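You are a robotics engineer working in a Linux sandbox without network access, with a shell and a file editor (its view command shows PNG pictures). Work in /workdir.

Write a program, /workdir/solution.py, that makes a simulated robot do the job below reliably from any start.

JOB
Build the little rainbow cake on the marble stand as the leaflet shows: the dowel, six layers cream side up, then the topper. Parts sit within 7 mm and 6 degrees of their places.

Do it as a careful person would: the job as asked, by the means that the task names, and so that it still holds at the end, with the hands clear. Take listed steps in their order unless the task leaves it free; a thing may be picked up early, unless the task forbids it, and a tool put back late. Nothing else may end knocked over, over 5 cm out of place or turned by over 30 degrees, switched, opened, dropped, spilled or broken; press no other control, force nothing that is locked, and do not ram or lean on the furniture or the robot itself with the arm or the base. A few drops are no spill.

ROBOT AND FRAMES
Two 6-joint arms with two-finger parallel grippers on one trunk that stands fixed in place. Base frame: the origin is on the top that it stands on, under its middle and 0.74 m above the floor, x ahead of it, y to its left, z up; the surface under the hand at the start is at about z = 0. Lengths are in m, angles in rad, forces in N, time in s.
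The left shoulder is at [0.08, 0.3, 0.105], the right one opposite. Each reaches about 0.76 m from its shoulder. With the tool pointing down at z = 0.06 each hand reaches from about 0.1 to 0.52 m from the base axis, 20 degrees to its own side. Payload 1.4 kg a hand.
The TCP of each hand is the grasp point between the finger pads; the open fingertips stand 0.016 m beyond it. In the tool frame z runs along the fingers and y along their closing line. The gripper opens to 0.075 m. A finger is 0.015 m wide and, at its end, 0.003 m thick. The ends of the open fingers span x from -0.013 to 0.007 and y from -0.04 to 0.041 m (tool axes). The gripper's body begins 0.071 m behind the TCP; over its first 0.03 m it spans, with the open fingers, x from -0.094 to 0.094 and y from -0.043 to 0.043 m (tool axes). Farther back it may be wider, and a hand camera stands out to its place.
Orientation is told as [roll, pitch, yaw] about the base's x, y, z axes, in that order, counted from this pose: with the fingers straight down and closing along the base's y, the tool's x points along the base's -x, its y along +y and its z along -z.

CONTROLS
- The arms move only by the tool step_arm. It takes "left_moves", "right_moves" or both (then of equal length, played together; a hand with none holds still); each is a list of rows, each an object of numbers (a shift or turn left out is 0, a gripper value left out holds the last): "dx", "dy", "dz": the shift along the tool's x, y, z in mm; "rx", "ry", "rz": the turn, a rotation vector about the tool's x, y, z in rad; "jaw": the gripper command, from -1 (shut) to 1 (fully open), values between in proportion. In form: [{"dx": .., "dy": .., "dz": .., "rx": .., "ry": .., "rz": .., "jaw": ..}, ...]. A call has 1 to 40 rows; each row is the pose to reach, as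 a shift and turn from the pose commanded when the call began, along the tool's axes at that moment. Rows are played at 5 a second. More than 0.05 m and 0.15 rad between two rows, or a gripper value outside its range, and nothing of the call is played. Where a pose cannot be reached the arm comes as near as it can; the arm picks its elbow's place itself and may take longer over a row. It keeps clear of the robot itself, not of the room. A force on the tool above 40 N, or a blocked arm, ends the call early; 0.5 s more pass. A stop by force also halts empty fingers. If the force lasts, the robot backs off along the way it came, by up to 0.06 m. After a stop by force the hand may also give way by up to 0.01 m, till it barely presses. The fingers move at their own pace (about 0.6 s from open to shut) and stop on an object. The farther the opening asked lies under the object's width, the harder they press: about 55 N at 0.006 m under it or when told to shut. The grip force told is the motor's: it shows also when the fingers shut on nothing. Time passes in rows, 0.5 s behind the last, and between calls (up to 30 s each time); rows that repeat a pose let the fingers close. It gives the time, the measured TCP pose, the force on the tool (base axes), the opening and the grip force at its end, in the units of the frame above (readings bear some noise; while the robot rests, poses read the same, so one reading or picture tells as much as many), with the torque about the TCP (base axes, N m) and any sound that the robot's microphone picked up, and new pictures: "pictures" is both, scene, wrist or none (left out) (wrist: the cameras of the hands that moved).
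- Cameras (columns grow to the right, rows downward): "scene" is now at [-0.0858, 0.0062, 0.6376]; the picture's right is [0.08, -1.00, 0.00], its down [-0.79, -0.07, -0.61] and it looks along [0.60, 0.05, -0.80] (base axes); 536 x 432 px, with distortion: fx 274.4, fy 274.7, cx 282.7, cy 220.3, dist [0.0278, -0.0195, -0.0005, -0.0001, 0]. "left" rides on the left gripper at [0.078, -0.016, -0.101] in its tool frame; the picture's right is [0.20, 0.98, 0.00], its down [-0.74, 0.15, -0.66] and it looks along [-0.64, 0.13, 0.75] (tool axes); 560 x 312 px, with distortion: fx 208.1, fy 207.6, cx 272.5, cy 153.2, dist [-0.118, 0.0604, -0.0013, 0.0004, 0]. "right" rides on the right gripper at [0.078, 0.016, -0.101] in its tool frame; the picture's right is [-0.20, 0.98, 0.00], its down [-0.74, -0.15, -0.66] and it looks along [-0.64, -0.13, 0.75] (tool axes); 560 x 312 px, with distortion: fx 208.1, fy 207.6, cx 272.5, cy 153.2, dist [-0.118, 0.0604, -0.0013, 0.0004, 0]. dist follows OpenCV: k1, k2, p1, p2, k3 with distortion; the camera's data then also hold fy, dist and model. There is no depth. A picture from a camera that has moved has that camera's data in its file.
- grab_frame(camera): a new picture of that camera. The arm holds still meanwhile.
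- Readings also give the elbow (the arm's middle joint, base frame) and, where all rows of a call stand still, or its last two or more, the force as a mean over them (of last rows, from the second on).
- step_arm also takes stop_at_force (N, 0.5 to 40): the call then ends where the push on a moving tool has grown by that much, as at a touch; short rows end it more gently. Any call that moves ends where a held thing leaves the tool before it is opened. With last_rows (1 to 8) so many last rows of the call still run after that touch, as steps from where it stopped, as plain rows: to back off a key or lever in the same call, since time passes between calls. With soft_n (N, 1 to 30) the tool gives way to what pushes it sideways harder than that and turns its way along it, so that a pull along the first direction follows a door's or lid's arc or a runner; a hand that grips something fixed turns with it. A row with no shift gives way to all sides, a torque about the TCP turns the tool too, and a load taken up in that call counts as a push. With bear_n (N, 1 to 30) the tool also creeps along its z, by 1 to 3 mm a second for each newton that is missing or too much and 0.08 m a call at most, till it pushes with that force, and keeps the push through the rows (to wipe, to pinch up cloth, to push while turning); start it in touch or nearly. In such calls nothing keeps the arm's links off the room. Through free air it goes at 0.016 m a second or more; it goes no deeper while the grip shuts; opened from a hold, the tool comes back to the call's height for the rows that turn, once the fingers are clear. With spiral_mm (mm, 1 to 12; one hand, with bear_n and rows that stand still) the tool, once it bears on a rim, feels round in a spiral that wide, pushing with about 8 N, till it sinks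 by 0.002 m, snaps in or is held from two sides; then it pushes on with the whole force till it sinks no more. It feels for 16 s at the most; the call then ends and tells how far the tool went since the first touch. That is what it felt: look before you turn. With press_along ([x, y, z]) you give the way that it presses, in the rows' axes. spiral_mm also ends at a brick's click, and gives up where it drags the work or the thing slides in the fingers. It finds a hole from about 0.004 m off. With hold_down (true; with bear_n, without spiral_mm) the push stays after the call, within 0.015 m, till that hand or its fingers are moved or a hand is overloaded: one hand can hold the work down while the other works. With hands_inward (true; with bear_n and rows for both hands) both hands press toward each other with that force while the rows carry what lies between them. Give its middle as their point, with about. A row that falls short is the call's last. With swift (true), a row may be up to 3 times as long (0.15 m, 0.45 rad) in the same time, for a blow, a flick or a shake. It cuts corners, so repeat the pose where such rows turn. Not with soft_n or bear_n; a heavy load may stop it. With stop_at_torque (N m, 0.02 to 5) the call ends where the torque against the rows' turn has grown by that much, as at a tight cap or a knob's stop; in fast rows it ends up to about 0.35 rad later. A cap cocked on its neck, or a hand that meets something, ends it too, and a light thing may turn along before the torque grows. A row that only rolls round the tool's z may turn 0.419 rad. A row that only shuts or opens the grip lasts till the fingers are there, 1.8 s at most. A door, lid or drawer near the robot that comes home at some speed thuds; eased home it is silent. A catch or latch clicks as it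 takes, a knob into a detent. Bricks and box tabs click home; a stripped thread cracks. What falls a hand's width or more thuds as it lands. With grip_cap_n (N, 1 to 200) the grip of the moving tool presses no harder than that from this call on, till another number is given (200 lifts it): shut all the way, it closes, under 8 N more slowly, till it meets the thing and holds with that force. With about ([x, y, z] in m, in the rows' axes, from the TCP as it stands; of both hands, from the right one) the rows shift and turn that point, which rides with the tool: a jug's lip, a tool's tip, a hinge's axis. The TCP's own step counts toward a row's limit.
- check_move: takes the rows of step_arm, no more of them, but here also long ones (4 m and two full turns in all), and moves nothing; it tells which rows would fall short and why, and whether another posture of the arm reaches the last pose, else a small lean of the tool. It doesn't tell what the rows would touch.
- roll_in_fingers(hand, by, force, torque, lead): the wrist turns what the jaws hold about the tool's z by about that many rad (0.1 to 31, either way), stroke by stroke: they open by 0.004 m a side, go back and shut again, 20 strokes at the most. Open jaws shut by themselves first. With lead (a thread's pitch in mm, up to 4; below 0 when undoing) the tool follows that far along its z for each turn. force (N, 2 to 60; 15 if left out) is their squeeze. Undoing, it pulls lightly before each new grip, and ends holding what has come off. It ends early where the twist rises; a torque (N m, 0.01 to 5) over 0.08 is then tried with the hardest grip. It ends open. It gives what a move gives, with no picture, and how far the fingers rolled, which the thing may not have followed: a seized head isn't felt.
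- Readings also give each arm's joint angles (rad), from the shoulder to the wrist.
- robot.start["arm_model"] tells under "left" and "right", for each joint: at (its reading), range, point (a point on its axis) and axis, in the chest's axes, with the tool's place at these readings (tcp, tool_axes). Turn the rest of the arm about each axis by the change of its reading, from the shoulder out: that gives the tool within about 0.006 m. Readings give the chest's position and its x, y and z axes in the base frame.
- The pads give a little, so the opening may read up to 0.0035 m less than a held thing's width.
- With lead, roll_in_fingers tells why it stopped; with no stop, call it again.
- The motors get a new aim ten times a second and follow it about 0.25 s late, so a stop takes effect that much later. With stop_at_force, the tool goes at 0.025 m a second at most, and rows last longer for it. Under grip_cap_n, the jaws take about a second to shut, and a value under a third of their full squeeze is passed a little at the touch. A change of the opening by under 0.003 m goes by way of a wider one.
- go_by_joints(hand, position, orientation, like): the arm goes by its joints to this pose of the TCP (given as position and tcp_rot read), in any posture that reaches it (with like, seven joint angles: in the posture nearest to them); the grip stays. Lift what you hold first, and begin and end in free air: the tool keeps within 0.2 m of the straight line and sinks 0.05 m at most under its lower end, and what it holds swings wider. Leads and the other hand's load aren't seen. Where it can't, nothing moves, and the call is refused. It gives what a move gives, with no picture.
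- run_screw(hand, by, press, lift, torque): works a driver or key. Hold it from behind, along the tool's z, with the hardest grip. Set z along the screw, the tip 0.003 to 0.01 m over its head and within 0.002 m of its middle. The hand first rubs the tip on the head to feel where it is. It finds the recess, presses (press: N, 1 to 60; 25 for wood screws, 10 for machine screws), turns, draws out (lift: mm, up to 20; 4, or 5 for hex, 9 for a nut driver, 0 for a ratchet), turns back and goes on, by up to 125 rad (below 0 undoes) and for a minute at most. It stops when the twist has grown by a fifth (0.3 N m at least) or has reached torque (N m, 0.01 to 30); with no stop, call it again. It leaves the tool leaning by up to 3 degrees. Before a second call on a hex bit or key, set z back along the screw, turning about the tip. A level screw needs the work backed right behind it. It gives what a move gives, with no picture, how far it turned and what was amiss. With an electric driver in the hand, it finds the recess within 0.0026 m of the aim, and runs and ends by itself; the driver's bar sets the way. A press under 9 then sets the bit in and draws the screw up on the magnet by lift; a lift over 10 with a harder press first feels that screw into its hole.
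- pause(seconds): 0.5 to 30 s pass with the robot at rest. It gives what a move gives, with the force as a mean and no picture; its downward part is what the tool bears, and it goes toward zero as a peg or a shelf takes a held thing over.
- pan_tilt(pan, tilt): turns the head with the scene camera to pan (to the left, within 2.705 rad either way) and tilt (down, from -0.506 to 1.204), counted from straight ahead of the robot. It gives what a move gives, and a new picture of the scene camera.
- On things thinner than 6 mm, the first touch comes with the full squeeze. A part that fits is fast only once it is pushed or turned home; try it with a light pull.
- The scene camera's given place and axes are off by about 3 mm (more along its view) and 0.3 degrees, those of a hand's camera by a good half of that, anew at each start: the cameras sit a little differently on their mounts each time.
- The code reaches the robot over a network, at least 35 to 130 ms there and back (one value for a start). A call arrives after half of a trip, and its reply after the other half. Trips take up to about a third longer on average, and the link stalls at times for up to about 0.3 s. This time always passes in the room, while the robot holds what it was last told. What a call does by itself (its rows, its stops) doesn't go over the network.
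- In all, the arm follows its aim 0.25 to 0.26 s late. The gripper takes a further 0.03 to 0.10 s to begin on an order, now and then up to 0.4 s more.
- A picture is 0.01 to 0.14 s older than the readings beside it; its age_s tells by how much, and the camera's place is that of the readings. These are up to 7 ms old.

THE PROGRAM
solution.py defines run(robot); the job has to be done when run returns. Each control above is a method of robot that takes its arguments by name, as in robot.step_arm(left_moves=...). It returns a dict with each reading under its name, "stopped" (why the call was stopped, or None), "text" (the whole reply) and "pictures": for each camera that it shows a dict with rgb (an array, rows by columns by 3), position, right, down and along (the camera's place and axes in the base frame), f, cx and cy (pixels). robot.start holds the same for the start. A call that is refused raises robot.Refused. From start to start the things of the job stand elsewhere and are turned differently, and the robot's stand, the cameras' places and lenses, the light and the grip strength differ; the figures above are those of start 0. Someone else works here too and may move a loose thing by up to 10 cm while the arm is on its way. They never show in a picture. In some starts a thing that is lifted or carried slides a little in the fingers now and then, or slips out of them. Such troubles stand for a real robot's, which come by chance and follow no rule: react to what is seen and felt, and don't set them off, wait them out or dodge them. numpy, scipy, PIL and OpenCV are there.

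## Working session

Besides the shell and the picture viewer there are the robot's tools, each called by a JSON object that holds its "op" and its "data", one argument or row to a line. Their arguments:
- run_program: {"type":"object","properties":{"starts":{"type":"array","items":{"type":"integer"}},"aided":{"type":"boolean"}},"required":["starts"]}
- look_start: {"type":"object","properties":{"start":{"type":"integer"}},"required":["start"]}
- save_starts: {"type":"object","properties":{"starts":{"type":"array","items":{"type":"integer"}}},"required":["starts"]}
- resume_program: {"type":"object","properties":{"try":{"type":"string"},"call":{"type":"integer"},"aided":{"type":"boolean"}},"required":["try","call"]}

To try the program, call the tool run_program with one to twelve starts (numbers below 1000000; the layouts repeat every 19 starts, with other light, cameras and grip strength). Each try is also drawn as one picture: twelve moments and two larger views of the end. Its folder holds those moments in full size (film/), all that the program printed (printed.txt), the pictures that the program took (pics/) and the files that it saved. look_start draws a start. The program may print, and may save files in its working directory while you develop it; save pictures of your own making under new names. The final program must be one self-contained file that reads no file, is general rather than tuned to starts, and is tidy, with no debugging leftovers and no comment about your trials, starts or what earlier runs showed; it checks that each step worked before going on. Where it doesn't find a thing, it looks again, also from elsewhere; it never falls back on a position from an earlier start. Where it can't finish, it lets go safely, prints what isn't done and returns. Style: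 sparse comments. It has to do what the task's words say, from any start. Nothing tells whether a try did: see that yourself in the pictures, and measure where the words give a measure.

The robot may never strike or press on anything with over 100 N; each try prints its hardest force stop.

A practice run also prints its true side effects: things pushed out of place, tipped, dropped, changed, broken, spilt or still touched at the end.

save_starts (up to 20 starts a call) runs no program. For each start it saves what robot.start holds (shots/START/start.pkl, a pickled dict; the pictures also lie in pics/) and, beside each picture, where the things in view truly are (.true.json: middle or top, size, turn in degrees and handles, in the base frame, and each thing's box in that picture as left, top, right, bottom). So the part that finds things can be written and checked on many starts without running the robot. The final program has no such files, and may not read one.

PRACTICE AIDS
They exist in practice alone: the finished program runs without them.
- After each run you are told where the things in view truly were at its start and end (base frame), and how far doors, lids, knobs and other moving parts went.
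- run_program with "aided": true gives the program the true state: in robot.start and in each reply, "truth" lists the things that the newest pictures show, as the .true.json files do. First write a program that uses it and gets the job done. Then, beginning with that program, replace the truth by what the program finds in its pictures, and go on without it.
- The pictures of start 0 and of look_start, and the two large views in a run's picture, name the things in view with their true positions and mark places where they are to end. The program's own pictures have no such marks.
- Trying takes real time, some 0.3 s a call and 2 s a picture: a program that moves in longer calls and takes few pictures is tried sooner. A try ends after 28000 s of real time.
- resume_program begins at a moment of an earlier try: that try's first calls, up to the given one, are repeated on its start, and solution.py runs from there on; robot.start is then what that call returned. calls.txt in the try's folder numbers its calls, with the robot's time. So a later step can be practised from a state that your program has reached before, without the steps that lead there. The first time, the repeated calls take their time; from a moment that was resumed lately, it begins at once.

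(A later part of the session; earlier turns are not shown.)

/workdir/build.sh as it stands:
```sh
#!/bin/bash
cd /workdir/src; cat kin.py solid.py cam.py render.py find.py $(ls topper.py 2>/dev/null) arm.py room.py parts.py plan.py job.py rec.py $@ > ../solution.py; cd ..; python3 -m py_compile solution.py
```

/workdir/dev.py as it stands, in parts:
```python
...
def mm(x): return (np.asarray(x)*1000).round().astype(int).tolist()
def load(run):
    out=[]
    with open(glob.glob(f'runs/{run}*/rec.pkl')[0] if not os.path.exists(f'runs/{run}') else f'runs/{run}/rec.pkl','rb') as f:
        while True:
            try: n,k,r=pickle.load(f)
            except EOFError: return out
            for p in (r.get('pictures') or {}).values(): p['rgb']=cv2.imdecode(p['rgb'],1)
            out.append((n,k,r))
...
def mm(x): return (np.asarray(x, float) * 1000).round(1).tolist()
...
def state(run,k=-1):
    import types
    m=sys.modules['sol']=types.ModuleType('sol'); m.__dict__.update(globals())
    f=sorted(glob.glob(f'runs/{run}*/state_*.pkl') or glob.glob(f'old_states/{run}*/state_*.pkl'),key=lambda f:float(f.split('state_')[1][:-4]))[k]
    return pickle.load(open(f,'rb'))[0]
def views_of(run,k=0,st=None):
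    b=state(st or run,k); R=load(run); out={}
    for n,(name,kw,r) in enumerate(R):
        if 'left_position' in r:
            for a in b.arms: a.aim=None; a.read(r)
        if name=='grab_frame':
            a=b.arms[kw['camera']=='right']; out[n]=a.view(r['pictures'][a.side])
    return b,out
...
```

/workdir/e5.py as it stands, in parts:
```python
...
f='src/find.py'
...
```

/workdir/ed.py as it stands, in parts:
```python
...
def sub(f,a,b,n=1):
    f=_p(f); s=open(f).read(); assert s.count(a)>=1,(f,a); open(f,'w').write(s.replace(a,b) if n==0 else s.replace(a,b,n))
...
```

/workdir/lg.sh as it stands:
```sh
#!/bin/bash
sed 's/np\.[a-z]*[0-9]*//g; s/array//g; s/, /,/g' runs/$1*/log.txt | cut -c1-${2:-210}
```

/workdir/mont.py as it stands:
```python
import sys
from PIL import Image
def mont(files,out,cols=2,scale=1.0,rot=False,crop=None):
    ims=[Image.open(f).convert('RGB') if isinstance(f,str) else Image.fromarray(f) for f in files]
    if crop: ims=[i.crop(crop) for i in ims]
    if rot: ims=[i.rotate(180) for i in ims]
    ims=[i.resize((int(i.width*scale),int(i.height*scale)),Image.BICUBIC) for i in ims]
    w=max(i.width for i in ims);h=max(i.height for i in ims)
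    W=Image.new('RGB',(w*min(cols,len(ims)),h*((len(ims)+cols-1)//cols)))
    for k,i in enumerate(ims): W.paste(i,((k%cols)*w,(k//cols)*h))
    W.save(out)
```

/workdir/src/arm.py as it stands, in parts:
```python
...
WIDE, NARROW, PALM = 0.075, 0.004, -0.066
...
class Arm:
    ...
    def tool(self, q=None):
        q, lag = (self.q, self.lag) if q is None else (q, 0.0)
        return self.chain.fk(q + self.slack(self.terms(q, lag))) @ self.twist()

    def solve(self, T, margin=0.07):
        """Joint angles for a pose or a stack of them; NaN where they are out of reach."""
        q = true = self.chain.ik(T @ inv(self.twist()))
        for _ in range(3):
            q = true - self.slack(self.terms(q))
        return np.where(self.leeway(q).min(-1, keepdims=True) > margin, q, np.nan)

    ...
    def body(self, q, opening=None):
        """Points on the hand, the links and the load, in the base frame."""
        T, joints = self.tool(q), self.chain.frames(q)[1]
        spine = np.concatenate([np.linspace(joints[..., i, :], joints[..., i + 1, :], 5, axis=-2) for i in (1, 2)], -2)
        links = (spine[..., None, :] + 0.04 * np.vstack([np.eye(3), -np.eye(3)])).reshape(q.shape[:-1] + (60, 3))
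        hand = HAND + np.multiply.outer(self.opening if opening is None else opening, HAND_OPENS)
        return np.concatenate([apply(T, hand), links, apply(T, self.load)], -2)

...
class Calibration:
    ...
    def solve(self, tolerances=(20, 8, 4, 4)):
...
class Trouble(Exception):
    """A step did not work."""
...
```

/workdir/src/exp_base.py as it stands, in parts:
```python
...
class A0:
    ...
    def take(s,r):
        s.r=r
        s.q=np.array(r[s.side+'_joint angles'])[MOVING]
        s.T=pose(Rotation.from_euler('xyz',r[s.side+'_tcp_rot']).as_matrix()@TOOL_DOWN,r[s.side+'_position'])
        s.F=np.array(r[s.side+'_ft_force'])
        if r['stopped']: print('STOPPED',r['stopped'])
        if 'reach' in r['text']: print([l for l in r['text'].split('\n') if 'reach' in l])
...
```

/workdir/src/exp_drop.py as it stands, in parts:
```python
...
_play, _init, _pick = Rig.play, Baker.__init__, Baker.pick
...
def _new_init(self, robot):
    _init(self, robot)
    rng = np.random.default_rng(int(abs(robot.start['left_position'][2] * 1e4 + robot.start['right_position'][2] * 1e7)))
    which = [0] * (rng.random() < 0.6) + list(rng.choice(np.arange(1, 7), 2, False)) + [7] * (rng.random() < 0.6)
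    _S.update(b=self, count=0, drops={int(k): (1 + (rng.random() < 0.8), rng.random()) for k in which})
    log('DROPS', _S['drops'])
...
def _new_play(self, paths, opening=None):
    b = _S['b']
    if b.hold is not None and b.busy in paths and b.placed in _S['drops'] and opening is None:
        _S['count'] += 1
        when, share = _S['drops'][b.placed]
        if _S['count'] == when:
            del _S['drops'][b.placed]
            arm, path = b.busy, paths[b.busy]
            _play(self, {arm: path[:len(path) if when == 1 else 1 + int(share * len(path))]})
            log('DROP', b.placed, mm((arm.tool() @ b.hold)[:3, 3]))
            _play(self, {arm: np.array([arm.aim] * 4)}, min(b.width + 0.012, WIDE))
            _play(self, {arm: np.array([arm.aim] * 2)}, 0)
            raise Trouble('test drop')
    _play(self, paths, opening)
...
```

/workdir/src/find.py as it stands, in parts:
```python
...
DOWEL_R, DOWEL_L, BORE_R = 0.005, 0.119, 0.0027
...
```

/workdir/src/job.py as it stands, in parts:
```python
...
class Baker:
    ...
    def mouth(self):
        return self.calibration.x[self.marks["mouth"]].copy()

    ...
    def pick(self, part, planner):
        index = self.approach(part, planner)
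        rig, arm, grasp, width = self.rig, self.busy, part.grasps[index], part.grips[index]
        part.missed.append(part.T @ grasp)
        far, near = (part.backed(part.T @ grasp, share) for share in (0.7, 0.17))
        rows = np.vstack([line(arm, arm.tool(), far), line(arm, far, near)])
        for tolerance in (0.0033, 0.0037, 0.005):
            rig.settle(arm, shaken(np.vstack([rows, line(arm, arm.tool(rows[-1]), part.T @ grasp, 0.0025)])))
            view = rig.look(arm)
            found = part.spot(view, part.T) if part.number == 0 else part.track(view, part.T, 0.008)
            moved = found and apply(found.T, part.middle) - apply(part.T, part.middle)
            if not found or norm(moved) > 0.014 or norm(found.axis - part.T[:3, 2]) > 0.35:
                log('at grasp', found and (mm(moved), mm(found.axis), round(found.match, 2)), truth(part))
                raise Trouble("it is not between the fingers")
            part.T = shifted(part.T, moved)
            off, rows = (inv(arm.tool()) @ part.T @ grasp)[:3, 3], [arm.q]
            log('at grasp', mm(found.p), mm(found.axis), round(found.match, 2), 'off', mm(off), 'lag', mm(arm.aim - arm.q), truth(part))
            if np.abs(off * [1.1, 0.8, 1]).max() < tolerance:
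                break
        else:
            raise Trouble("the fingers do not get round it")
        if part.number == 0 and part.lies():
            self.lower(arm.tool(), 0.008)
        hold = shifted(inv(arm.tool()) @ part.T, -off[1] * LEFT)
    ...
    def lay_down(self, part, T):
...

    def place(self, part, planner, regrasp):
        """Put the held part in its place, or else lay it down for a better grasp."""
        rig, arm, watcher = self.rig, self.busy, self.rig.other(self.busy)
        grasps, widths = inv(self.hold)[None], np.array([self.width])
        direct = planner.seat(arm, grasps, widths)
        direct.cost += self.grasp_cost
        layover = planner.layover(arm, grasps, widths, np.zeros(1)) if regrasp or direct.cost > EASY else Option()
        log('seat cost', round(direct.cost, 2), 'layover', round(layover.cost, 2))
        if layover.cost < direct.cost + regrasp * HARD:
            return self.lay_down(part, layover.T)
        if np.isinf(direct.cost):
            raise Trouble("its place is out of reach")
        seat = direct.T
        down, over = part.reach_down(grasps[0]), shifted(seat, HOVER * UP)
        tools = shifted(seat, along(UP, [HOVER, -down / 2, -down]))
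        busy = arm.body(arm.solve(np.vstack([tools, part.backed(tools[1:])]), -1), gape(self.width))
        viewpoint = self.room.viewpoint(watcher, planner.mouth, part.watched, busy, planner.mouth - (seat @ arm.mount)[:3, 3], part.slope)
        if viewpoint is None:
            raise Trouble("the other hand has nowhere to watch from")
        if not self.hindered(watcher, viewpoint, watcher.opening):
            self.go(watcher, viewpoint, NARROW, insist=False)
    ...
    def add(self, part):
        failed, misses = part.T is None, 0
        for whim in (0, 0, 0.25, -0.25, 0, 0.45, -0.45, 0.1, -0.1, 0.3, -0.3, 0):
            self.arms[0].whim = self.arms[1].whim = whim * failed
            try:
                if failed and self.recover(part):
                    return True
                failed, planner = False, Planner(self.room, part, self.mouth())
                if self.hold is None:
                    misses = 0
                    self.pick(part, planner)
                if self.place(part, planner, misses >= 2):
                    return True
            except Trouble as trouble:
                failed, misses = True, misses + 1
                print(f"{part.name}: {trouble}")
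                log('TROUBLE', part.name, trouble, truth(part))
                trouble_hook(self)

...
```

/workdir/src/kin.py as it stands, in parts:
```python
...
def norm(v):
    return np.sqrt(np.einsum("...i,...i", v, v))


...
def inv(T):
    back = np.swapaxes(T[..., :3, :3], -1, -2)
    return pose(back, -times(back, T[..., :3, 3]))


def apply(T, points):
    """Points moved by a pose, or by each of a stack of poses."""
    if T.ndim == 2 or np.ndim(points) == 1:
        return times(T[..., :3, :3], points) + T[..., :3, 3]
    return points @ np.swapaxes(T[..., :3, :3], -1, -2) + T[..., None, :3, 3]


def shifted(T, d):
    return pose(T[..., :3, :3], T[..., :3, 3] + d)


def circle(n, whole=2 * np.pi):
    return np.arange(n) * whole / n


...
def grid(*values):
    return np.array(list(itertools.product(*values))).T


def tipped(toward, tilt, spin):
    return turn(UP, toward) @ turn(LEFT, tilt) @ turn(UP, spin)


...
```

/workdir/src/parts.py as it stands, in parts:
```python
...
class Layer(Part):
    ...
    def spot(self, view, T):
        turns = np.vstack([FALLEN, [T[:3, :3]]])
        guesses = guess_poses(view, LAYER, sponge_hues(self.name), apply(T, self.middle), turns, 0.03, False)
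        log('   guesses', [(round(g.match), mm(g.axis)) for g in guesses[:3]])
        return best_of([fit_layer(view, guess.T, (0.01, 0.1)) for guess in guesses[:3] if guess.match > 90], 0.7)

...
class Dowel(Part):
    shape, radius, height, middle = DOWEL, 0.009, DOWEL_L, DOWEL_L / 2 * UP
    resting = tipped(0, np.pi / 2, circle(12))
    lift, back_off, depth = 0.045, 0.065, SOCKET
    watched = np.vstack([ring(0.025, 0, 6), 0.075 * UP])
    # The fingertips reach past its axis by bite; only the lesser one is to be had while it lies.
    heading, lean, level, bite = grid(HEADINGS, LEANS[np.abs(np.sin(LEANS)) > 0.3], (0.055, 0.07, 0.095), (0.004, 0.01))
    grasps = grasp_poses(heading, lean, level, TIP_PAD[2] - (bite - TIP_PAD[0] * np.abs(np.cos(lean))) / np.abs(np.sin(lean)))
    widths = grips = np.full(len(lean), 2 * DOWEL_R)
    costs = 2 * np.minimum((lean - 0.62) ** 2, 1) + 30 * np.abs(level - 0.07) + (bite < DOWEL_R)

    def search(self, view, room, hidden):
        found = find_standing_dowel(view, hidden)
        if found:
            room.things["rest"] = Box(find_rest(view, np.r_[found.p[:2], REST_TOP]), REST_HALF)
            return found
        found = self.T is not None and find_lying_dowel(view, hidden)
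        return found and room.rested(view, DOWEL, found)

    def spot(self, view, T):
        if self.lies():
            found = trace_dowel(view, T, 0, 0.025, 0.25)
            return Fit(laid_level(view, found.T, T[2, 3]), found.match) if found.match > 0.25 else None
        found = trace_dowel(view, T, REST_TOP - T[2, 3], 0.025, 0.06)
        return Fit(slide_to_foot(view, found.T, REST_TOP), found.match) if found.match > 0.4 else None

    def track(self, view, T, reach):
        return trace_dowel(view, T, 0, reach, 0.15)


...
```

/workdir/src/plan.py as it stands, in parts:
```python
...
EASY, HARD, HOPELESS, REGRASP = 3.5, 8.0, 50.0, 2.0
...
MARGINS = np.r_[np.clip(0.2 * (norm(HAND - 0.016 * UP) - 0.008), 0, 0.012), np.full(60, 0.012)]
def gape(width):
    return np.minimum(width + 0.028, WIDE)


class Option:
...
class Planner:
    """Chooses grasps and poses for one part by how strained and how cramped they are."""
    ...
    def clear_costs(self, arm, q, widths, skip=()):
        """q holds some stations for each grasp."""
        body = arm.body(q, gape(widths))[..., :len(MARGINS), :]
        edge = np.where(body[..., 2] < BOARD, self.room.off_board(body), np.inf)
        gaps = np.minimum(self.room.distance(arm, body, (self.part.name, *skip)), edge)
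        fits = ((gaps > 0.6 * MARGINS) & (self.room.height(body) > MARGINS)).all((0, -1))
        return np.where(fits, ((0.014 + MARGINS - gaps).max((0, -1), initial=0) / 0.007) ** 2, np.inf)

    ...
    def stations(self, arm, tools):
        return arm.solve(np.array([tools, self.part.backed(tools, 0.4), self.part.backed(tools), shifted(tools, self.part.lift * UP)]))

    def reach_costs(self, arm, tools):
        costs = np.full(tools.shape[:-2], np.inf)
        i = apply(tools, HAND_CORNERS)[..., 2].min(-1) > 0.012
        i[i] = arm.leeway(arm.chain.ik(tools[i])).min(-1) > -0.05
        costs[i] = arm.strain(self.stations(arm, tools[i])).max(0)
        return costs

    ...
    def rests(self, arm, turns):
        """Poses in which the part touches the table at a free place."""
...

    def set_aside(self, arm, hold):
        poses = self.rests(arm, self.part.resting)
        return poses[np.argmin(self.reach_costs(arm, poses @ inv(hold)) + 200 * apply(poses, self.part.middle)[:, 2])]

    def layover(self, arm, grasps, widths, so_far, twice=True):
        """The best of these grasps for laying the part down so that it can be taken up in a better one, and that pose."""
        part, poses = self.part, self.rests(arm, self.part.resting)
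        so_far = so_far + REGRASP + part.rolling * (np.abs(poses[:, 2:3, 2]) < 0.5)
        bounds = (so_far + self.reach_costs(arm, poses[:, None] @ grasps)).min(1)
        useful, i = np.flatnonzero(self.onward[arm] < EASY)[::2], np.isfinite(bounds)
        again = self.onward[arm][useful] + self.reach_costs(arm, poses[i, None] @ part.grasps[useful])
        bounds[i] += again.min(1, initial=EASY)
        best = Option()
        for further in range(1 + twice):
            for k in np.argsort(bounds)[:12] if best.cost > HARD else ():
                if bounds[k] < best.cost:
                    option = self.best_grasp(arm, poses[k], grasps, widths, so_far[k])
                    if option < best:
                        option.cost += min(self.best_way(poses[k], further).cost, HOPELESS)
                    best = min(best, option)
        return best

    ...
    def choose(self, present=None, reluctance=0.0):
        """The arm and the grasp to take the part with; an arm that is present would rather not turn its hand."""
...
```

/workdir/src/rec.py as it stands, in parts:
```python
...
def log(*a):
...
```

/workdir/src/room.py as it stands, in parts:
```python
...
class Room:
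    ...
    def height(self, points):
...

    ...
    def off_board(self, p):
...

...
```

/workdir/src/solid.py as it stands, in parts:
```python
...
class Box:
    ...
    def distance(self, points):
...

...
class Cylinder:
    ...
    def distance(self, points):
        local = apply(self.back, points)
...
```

```bash
cd /workdir && ./lg.sh 029_start44 170 | awk '/DROP 5/{f=1} f' | grep -v "CHECKP\|stock\|guesses\|resid\|lowered" | head -34;  ./lg.sh 029_start44 170 | grep -B12 "NOTE step" | grep -v "resid" | head -20; python3 - <<'EOF'
from dev import *
ims=[]
for run,n in (('029_start39',41),('029_start39',44),('029_start53',46),('029_start53',58)):
    r=load(run)[n][2]; p=list(r['pictures'].values())[0]['rgb']; ims.append(np.ascontiguousarray(p[::-1,::-1]))
mont(ims,'v/a.png',2,1.3)
EOF
```

```text
[192 416s] DROP 5 [324.0,73.2,181.5]
[194 418s] TROUBLE orange test drop ('TRUE',[371,50,16],180,-12.0)
[198 424s] search orange ([372.7,52.3,26.8],[-70.5,75.5,-994.7]) ('TRUE',[371,50,16],180,-12.0)
[198 424s] choose orange right 53.42 lean 2.88 width [75.0,56.0] q [0.6074 0.8178 1.1467 1.2273 1.1831 1.494 ]
[200 458s] spot [0.1,0.2,-0.4] ([376.0,54.5,18.1],[-48.5,-56.8,-997.2],(0.89)) was [372.7,52.3,26.8] ('TRUE',[371,50,16],180,-12.0)
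[200 458s] choose orange left 53.19 lean 3.09 width [75.0,56.0] q [0.5445 0.699  1.3125 1.19   1.4789 0.8496]
[203 496s] spot [-0.0,0.0,0.0] ([377.2,53.9,21.7],[-14.1,25.9,-999.6],(0.86)) was [376.0,54.5,18.1] ('TRUE',[371,50,16],180,-12.0)
[203 496s] choose orange left 52.76 lean 3.09 width [75.0,56.0] q [0.5703 0.6942 1.2918 1.2232 1.5633 0.9792]
[205 533s] at grasp [378.1,55.0,21.2] [1.7,42.1,-999.1] 0.77 off [-0.8,0.9,1.6] lag [-0.3,-0.7,-4.1,0.2,-2.5,0.1] ('TRUE',[371,50,16],180,-12.0)
[206 535s] opening 55.1 ('TRUE',[371,50,17],180,-12.0)
[207 537s] seat cost inf layover 52.01
[207 537s] lay down at [360.0,260.0,24.0] [-0.0,0.0,-1000.0]
[211 573s] choose orange left 52.0 lean -3.09 width [75.0,56.0] q [ 0.1694  0.2912  1.8897  0.9295  1.5834 -0.0522]
[213 590s] spot [-0.0,0.0,-0.0] ([356.9,257.3,22.1],[-15.3,-14.2,-999.8],(0.77)) was [358.0,256.4,22.2] ('TRUE',[351,253,17],180,-48.0)
[213 590s] choose orange left 51.3 lean -2.98 width [75.0,56.0] q [0.147  0.1988 2.0009 0.8138 1.5735 0.0488]
[215 614s] at grasp [359.3,257.0,22.4] [16.6,-2.2,-999.9] 0.72 off [-0.6,0.8,1.9] lag [-2.5,-0.4,2.2,-2.6,-3.4,-3.0] ('TRUE',[351,253,17],180,-48.0)
[216 616s] opening 54.3 ('TRUE',[351,253,17],180,-48.0)
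[217 618s] seat cost inf layover 52.0
[217 618s] lay down at [360.0,260.0,24.0] [-0.0,0.0,-1000.0]
[221 652s] choose orange left 52.0 lean -2.98 width [75.0,56.0] q [ 0.1535  0.1981  1.9969  0.8135  1.5746 -0.066 ]
[222 652s] spot [-0.0,0.0,-0.0] ([357.5,260.6,22.1],[0.9,-5.7,-1000.0],(0.79)) was [359.1,260.2,23.1] ('TRUE',[351,257,17],180,-55.0)
[222 652s] choose orange left 51.3 lean -2.98 width [75.0,56.0] q [0.1433 0.1861 2.0157 0.7971 1.5796 0.0193]
[224 692s] at grasp [358.5,260.3,22.9] [11.6,2.3,-999.9] 0.71 off [-0.7,-0.4,0.9] lag [-1.3,2.6,-1.4,-2.3,-2.9,-2.4] ('TRUE',[351,257,17],180,-55.0)
[225 694s] opening 53.2 ('TRUE',[351,257,17],180,-55.0)
[226 696s] seat cost inf layover 52.0
[226 696s] lay down at [360.0,260.0,24.0] [-0.0,-0.0,-1000.0]
[230 730s] choose orange left 52.0 lean -2.98 width [75.0,56.0] q [ 0.1526  0.1947  2.0033  0.8105  1.5797 -0.0693]
[231 730s] spot [-0.0,0.0,0.0] ([357.5,263.4,21.9],[1.5,-6.4,-1000.0],(0.79)) was [358.1,261.6,22.6] ('TRUE',[351,259,17],180,-61.0)
[231 730s] choose orange left 51.3 lean -3.09 width [75.0,56.0] q [ 0.1519  0.2784  1.907   0.9179  1.5752 -0.1195]
[233 772s] at grasp [357.9,262.3,22.5] [1.7,7.8,-1000.0] 0.69 off [-0.6,-0.8,-0.4] lag [-1.2,3.4,-4.7,1.4,-3.3,-1.2] ('TRUE',[351,259,17],180,-61.0)
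[234 774s] opening 53.8 ('TRUE',[351,260,17],180,-61.0)
[235 776s] seat cost inf layover 52.0
[235 776s] lay down at [360.0,260.0,24.0] [-0.0,-0.0,-1000.0]
[239 810s] choose orange left 52.0 lean -2.98 width [75.0,56.0] q [ 0.1499  0.1948  2.0046  0.8083  1.5698 -0.0684]
[14 31s] spot [0.6,1.0,-4.5] ([457.3,-95.6,14.0],[2.3,-5.5,1000.0],(0.87)) was [452.5,-97.5,14.0] ('TRUE',[451,-100,74],0,-90.0)
[14 31s] choose dowel right -0.69 lean 0.58 width [38.0,10.0] q [ 0.4509  0.3135  1.6706  0.6252  1.5183 -0.11  ]
[16 40s] at grasp [459.5,-94.4,14.0] [2.4,-5.5,1000.0] 1.16 off [-1.2,0.9,2.5] lag [-1.1,0.0,-3.0,-2.9,-3.0,1.2] ('TRUE',[451,-100,74],0,-90.0)
[17 41s] opening 8.6 ('TRUE',[451,-101,74],0,-90.0)
[18 43s] seat cost 0.0 layover inf
[18 43s] viewpoint left 572 [-0.4,0.24,0.36,0.5,0.05] room 38.8 cos -0.56
[20 47s] DROP 0 [446.8,-64.2,92.7]
[22 49s] TROUBLE dowel test drop ('TRUE',[436,-69,98],3,-75.0)
[22 49s] CHECKPOINT
[27 59s] stock ([347.5,72.5,4.0],(0.49)) [591.2,312.5,134.5] ([265.0,95.0,42.0],(0.92))
[27 59s] seat cost 0.0 layover inf
[27 59s] viewpoint left 572 [-0.4,0.24,0.36,0.5,0.05] room 38.8 cos -0.56
[29 73s] NOTE step_arm stopped in row 21 (right hand): the held thing left the tool; the commanded pose is now the measured one ['stopped in row 21 (right hand): the held
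--
[110 238s]    in line right (-1.9,-11.9,-11.9,(0.8))
[111 243s] lowered [0.3,1.1,2.3] beyond 5.0
[114 246s] confirm left [0.3,-4.1,-0.6] ('TRUE',[263,90,66],0,20.0)
[114 246s] CHECKPOINT
[114 246s] choose green left 0.2 lean 0.47 width [75.0,56.0] q [ 0.1739 -0.1241  2.3778  0.4288  1.547  -0.0313]
[116 248s] spot [0.5,0.0,0.2] ([347.0,249.5,8.3],[22.0,11.8,999.7],0.0) was [346.3,249.5,8.3] ('TRUE',[342,246,17],0,106.0)
```

View /workdir/v/a.png

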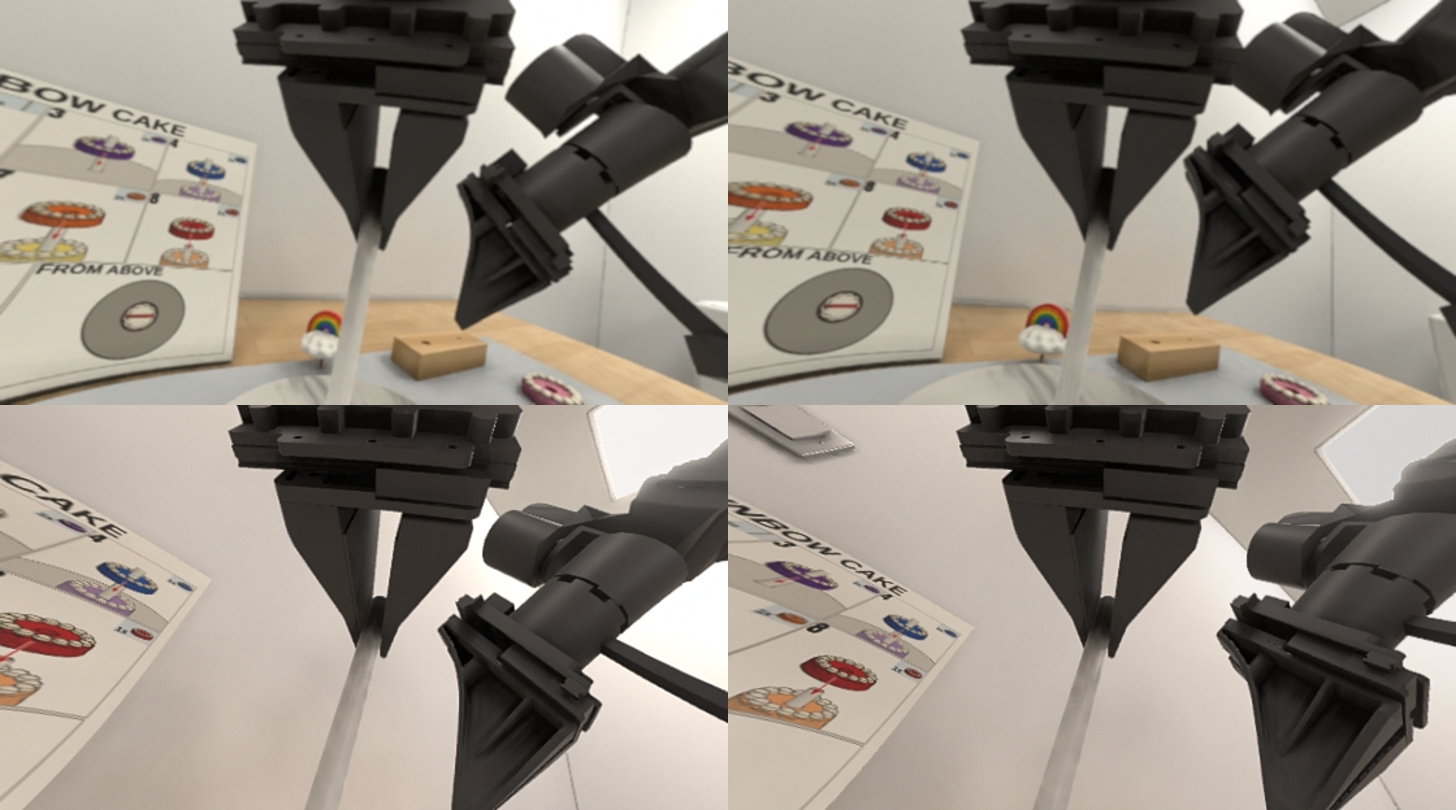

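```bash
cd /workdir && cat t36.py; cat > t71.py <<'EOF'
from dev import *
b=state('029_start50',2); part=b.parts[0]; arm=b.busy; print(b.hold is not None, arm.side)
pl=Planner(b.room,part,b.mouth())
g=inv(b.hold)[None]; print(g[0]); i=np.argmin(np.abs(part.grasps-g).sum((1,2))); print(part.grasps[i],part.lean[i],part.level[i],part.bite[i])
w=np.array([b.width])
for gg in (g,part.grasps[i][None]):
    poses=pl.rests(arm,part.resting); rc=pl.reach_costs(arm,poses[:,None]@gg)[:,0]; print(np.sort(rc)[:14])
    for k in np.argsort(rc)[:6]:
        q=pl.stations(arm,(poses[k]@gg)); body=arm.body(q,gape(w))[...,:len(MARGINS),:]
        print(k,mm((b.room.height(body)-MARGINS).min()),pl.clear_costs(arm,q,w))
    print(pl.layover(arm,gg,w,np.zeros(1)).cost)
EOF
python3 t71.py
```

```text
from t24 import *
rng=np.random.default_rng(int(sys.argv[2]))
kind=sys.argv[1]
for s in (0,2,4,3,8,16):
    for k in range(2 if kind=='flip' else 3):
        b,T,mouth=setup(s); st=mouth-POLE*UP
        for n in ('cake','dowel'): b.room.things.pop(n)
        b.placed=0 if kind=='dowel' else 2; b.note_cake(st); p=b.parts[b.placed]
        while True:
            c=st*[1,1,0]+rng.uniform(-.17,.17,3)*[.8,1.3,0]
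            R=tipped(rng.uniform(0,6.28),np.pi if kind=='flip' else np.pi/2,0)
            T0=pose(R,c-R@p.middle); T0=shifted(T0,(BOARD*(b.room.off_board(c)<0)-apply(T0,p.shape.hull)[:,2].min())*UP)
            if b.room.distance(apply(T0,p.shape.hull)).min()>.01 and c[0]>.14: break
        b.note_part(p,T0)
        t=time.time(); P=Planner(b.room,p,st if kind=='dowel' else mouth); o=P.choose()
        print(s,mm(c[:2]),'to',round(np.degrees(np.arctan2(p.T[1,2],p.T[0,2]))),'cost',round(o.cost,1),o.arm and (o.arm.side,'lean',round(np.degrees(p.lean[o.index])),mm(p.level[o.index]),'direct' if np.allclose(o.T,p.T,atol=.005) else (mm(o.T[:3,3]),o.T[:3,2].round(2))),round(time.time()-t,1),'s',flush=True)
True right
[[ 0.2496 -0.0002  0.9684 -0.005 ]
 [ 0.007   1.     -0.0016  0.0005]
 [-0.9683  0.0072  0.2496  0.0644]
 [ 0.      0.      0.      1.    ]]
[[ 0.2588  0.      0.9659 -0.0071]
 [ 0.      1.      0.      0.    ]
 [-0.9659  0.      0.2588  0.0681]
 [ 0.      0.      0.      1.    ]] 1.8325957145940461 0.07 0.01
[0.0082 0.0707 0.0774 0.0807 0.113  0.17   0.1781 0.1898 0.261  0.268  0.292  0.2999 0.3443 0.4259]
156 -7.0 [inf]
168 -7.0 [inf]
144 -7.0 [inf]
179 -16.1 [inf]
23 -16.1 [inf]
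191 -16.1 [inf]
inf
[0.0075 0.0726 0.0741 0.0824 0.111  0.1718 0.1728 0.1782 0.2656 0.2683 0.2881 0.2916 0.3409 0.3749]
156 -5.0 [inf]
168 -5.0 [inf]
144 -5.0 [inf]
179 -14.1 [inf]
23 -14.1 [inf]
191 -14.1 [inf]
inf
```

```bash
cd /workdir && cp -r src src_bak5 && cat ed.py t24.py && python3 - <<'EOF'
from ed import *
sub('parts',"""    widths = grips = np.full(len(lean), 2 * DOWEL_R)
    costs = 2 * np.minimum((lean - 0.62) ** 2, 1) + 30 * np.abs(level - 0.07) + (bite < DOWEL_R)
""","""    grips = np.full(len(lean), 2 * DOWEL_R)
    widths = grips * (bite > DOWEL_R)
    shows_foot = (lean > 0) & ((level + 0.02) * np.sin(lean) < 0.066)
    costs = np.where(shows_foot, 2 * (lean - 0.62) ** 2 + 30 * np.abs(level - 0.07) + (bite < DOWEL_R), np.inf)
""")
sub('parts',"(0.055, 0.07, 0.095), (0.004, 0.01))","(0.045, 0.055, 0.07, 0.095), (0.004, 0.01))")
sub('plan',"""            for k in np.argsort(bounds)[:12] if best.cost > HARD else ():
""","""            for k in likely if best.cost > HARD else ():
""")
sub('plan',"""        best = Option()
        for further in range(1 + twice):""","""        best, order, tilts = Option(), np.argsort(bounds), poses[:, 2, 2].round(1)
        likely = [k for n, k in enumerate(order) if n < 10 or (tilts[order[:n]] == tilts[k]).sum() < 6]
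        for further in range(1 + twice):""")
sub('plan',"""        poses = self.rests(arm, self.part.resting)
        return poses[""","""        \"\"\"The lowest pose that the held part can be let go in.\"\"\"
        poses = self.rests(arm, tipped(0, *grid(np.linspace(0, np.pi, 13), circle(12))))
        return poses[""")
sub('job',"""        if layover.cost < direct.cost + regrasp * HARD:
            return self.lay_down(part, layover.T)
        if np.isinf(direct.cost):
            raise Trouble("its place is out of reach")
""","""        if layover.cost < min(direct.cost + regrasp * HARD, HOPELESS):
            return self.lay_down(part, layover.T)
        if regrasp or np.isinf(direct.cost):
            self.lay_down(part, planner.set_aside(arm, self.hold))
            raise Trouble("it cannot be put in place with this grasp")
""")
sub('job',"for tolerance in (0.0033, 0.0037, 0.005):","for tolerance in (0.0033, 0.0037, 0.0045, 0.0055):")
sub('job',"""            if not found or norm(moved) > 0.014 or norm(found.axis - part.T[:3, 2]) > 0.35:""",
"""            if not found or norm(moved) > 0.025 or norm(found.axis - part.T[:3, 2]) > 0.35:""")
EOF
sed -i 's/b.room.distance(apply(T0/b.room.distance(b.arms[0],apply(T0/' t36.py
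(python3 t36.py flip 1 > /tmp/f.txt 2>&1 &  python3 t36.py dowel 1 > /tmp/d.txt 2>&1; wait); cat /tmp/f.txt /tmp/d.txt | cut -c1-200
```

```text
def _p(f): return f if '.' in f else f'src/{f}.py'
def sub(f,a,b,n=1):
    f=_p(f); s=open(f).read(); assert s.count(a)>=1,(f,a); open(f,'w').write(s.replace(a,b) if n==0 else s.replace(a,b,n))
def cut(f,start,end=None,new=''):
    f=_p(f); s=open(f).read(); i=s.index(start); j=s.index(end,i+1) if end else len(s)
    open(f,'w').write(s[:i]+new+s[j:]); return s[i:j]
from dev import *
import dev
tops=pickle.load(open('top_scene.pkl','rb'))
class Fake:
    def __init__(s,d): s.start=d
def setup(s):
    d,T=shot(s); b=Baker(Fake(d)); th=b.room.things
    def P(n,z=None):
        t=T[n]; return pose(turn(UP,np.radians(t['yaw'])),t['centre'])
    st=np.array(T['marble cake stand']['centre'])*[1,1,0]+STAND_TOP*UP
    b.placed=7; b.note_cake(st); b.room.board=Box(shifted(P('grey backdrop board'),-.05*UP),BOARD_HALF+.05*UP)
    if 'dowel rest' in T: th['rest']=Box(P('dowel rest'),np.array(T['dowel rest']['size'])/2)
    for n in ('pink','brown'):
        if n+' sponge layer' in T: th[n]=Cylinder(pose(p=np.array(T[n+' sponge layer']['centre'])-.008*UP),LAYER_R,LAYER_H)
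    c=np.array(T['rainbow cake leaflet']['centre']); sl=np.arctan(LEAFLET_SLOPE)
    th['leaflet']=Box(pose(rot([0,sl,0]),c),np.array([.004,.21,.148]))
    return b,T,st+POLE*UP
if __name__=='__main__':
  for s in range(19):
    b,T,mouth=setup(s); p=b.parts[-1]; tt=T['rainbow topper']
    if tt['tilt']==0 and s>2: continue
    lo=0.008*(tt['foot_top_z'][0]>-.0135)
    for k,T0 in enumerate([tops[s]] if s not in (0,11) else [pose(R,np.array(tt['centre'])-R@(.0305*UP)) for R in tipped(circle(6),np.radians(tt['tilt']),np.pi/2)]):
        p.T=shifted(T0,(lo-apply(T0,p.shape.hull)[:,2].min())*UP)
        t=time.time(); P=Planner(b.room,p,mouth); t1=time.time(); o=P.choose()
        print(s,tt['tilt'],'to',round(np.degrees(np.arctan2(p.T[1,2],p.T[0,2]))),round(o.cost,1),o.arm and (o.arm.side,mm(p.widths[o.index]),round(np.degrees(p.lean[o.index])),mm(o.T[:3,3]),o.T[:3,2].round(2)),round(t1-t,1),round(time.time()-t1,1))
0 [297.2, 240.1] to 161 cost 8.2 ('right', 'lean', -135, 4.0, ([236.0, -426.9, 27.8], array([0.5 , 0.87, 0.  ]))) 24.4 s
0 [247.7, 168.5] to -17 cost 8.5 ('right', 'lean', -135, 4.0, ([236.0, -426.9, 27.8], array([0.5 , 0.87, 0.  ]))) 25.9 s
2 [409.1, -77.1] to 173 cost 10.6 ('right', 'lean', -165, 4.0, ([360.0, -420.0, 16.0], array([ 0.,  0., -1.]))) 25.3 s
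2 [466.6, 119.4] to -80 cost 7.2 ('left', 'lean', -135, 4.0, ([280.0, 308.0, 35.8], array([ 0., -1.,  0.]))) 6.7 s
4 [268.7, 174.7] to -138 cost 7.9 ('left', 'lean', -135, 4.0, ([280.0, 268.0, 35.8], array([ 0., -1.,  0.]))) 20.0 s
4 [394.6, 89.3] to 150 cost 7.1 ('left', 'lean', -135, 4.0, ([280.0, 268.0, 35.8], array([ 0., -1.,  0.]))) 20.7 s
3 [234.4, 145.9] to -86 cost 8.1 ('left', 'lean', -141, 4.0, ([280.0, 268.0, 36.0], array([ 0., -1.,  0.]))) 35.1 s
3 [292.6, 149.7] to -10 cost 7.8 ('left', 'lean', -141, 4.0, ([280.0, 268.0, 36.0], array([ 0., -1.,  0.]))) 21.0 s
8 [478.0, 151.9] to -6 cost 7.2 ('left', 'lean', -135, 4.0, ([236.0, 426.9, 28.0], array([ 0.5 , -0.87,  0.  ]))) 15.3 s
8 [442.2, 132.2] to 139 cost 8.0 ('right', 'lean', -135, 4.0, ([236.0, -173.1, 36.0], array([ 0.5 , -0.87,  0.  ]))) 15.7 s
16 [384.6, -242.5] to -104 cost 9.7 ('right', 'lean', 177, 4.0, ([240.0, 0.0, 24.0], array([ 0.,  0., -1.]))) 17.3 s
16 [233.8, -71.1] to 81 cost 7.5 ('left', 'lean', -135, 4.0, ([280.0, 328.0, 27.8], array([ 0., -1.,  0.]))) 18.1 s
0 [297.2, 240.1] to -19 cost 4.5 ('left', 'lean', 87, 95.0, ([280.0, 359.5, 13.0], array([ 0., -1.,  0.]))) 3.5 s
0 [247.7, 168.5] to 163 cost 4.7 ('left', 'lean', -87, 70.0, ([280.0, 359.5, 13.0], array([ 0., -1.,  0.]))) 3.6 s
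0 [194.5, -1.8] to 94 cost 5.6 ('left', 'lean', -93, 45.0, ([280.0, 359.5, 13.0], array([ 0., -1.,  0.]))) 3.6 s
2 [409.1, -77.1] to -7 cost 4.7 ('right', 'lean', 105, 70.0, ([269.7, -368.5, 5.0], array([-0.5 , -0.87,  0.  ]))) 3.3 s
2 [466.6, 119.4] to 100 cost 2.9 ('left', 'lean', 51, 55.0, 'direct') 2.2 s
2 [248.7, 227.7] to 42 cost 2.6 ('left', 'lean', 57, 55.0, 'direct') 2.2 s
4 [394.6, 89.3] to -30 cost 4.5 ('left', 'lean', 99, 95.0, ([280.0, 319.5, 13.0], array([ 0., -1.,  0.]))) 3.5 s
4 [399.4, 122.9] to 94 cost 2.5 ('left', 'lean', 51, 55.0, 'direct') 2.2 s
4 [453.4, -28.8] to -89 cost 9.0 ('right', 'lean', 69, 95.0, ([269.7, -231.5, 13.0], array([-0.5 ,  0.87,  0.  ]))) 4.9 s
3 [292.6, 149.7] to 170 cost 3.8 ('right', 'lean', 57, 55.0, 'direct') 8.4 s
3 [287.3, -106.4] to -130 cost 5.4 ('left', 'lean', -105, 45.0, ([280.0, 200.5, 13.0], array([0., 1., 0.]))) 4.7 s
3 [279.0, 194.9] to 174 cost 4.6 ('left', 'lean', -93, 45.0, ([280.0, 200.5, 13.0], array([0., 1., 0.]))) 3.5 s
8 [442.2, 132.2] to -41 cost 4.4 ('left', 'lean', 99, 95.0, ([269.7, 368.5, 5.0], array([-0.5 ,  0.87,  0.  ]))) 3.6 s
8 [287.8, 5.9] to -99 cost 4.6 ('left', 'lean', 99, 45.0, ([269.7, 368.5, 5.0], array([-0.5 ,  0.87,  0.  ]))) 4.1 s
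8 [329.1, 63.3] to 46 cost 2.4 ('left', 'lean', 57, 55.0, 'direct') 2.3 s
16 [364.5, 20.1] to 131 cost 4.6 ('left', 'lean', -81, 45.0, ([280.0, 260.5, 5.0], array([0., 1., 0.]))) 4.2 s
16 [469.3, -8.6] to -87 cost 4.9 ('left', 'lean', 111, 45.0, ([280.0, 260.5, 5.0], array([0., 1., 0.]))) 3.7 s
16 [367.4, 54.6] to -180 cost 4.6 ('left', 'lean', -81, 45.0, ([280.0, 260.5, 5.0], array([0., 1., 0.]))) 3.6 s
```

```bash
cd /workdir && cat > t72.py <<'EOF'
from dev import *
b,V=views_of('029_start48',12)
part=b.parts[-1]; arm=b.arms[1]
v=V[325]; f=part.spot(v,part.T)
v=V[327]; h=part.spot(v,f.T); moved=apply(h.T,part.middle)-apply(f.T,part.middle); print(mm(moved))
for m in (0*moved,moved):
    q=arm.solve(shifted(arm.tool(v.q),m),0.03); body=arm.body(q,WIDE); print(q,mm(b.room.distance(arm,body,[part.name]).min()),mm(b.room.height(body).min()))
b=state('029_start46',3); part=b.parts[0]; P=Planner(b.room,part,b.mouth()); o=P.choose(); print(o.cost,o.arm and (part.lean[o.index],part.bite[o.index],part.level[o.index]))
print(mm(b.room.off_board(apply(part.T,part.middle))))
EOF
python3 t72.py
```

```text
[0]    guesses [(215, [347.3, -601.6, 719.3]), (215, [347.3, -601.6, 719.3]), (139, [120.6, -684.1, 719.3])]
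[0]    guesses [(142, [474.3, -504.7, 721.4]), (140, [532.1, -446.5, 719.3]), (89, [347.3, -601.6, 719.3])]
[6.2, 14.6, -9.7]
[0.0664 0.6437 1.407  0.662  0.8688 0.0813] 35.5 18.3
[0.0971 0.6763 1.3952 0.6165 0.8815 0.1184] 23.1 8.6
10.665254441376913 (np.float64(2.1467549799530254), np.float64(0.004), np.float64(0.095))
17.8
```

```bash
cd /workdir && python3 - <<'EOF'
from ed import *
sub('job',"""            part.T = shifted(part.T, moved)
""","""            if norm(moved) > 0.01 and self.room.distance(arm, arm.body(arm.q) + moved, [part.name]).min() < 0:
                raise Trouble("it lies too near to something else")
            part.T = shifted(part.T, moved)
""")
sub('job',"def place(self, part, planner, regrasp):","def place(self, part, planner, misses):")
sub('job',"        grasps, widths = inv(self.hold)[None], np.array([self.width])\n","        grasps, widths, regrasp = inv(self.hold)[None], np.array([self.width]), misses >= 2\n")
sub('job',"        if regrasp or np.isinf(direct.cost):","        if misses >= 4 or np.isinf(direct.cost):")
sub('job',"self.place(part, planner, misses >= 2)","self.place(part, planner, misses)")
sub('exp_drop',"""            _play(self, {arm: path[:len(path) if when == 1 else 1 + int(share * len(path))]})
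            log('DROP', b.placed, mm((arm.tool() @ b.hold)[:3, 3]))
            _play(self, {arm: np.array([arm.aim] * 4)}, min(b.width + 0.012, WIDE))
""","""            k = len(path) - 1 if when == 1 else 1 + int(share * (len(path) - 1))
            _play(self, {arm: path[:k]})
            log('DROP', b.placed, mm((arm.tool() @ b.hold)[:3, 3]))
            _play(self, {arm: np.take(path, range(k, k + 3), 0, mode='clip')}, min(b.width + 0.03, WIDE))
            _play(self, {arm: np.array([arm.aim] * 4)})
""")
sub('exp_drop',"rng.choice(np.arange(1, 7), 2, False)","rng.choice(np.arange(1, 7), 3, False)")
sub('exp_drop',"[0] * (rng.random() < 0.6)","[0] * (rng.random() < 0.5)")
sub('exp_drop',"[7] * (rng.random() < 0.6)","[7] * (rng.random() < 0.8)")
EOF
./build.sh exp_drop.py
```

```text
(no output)
```

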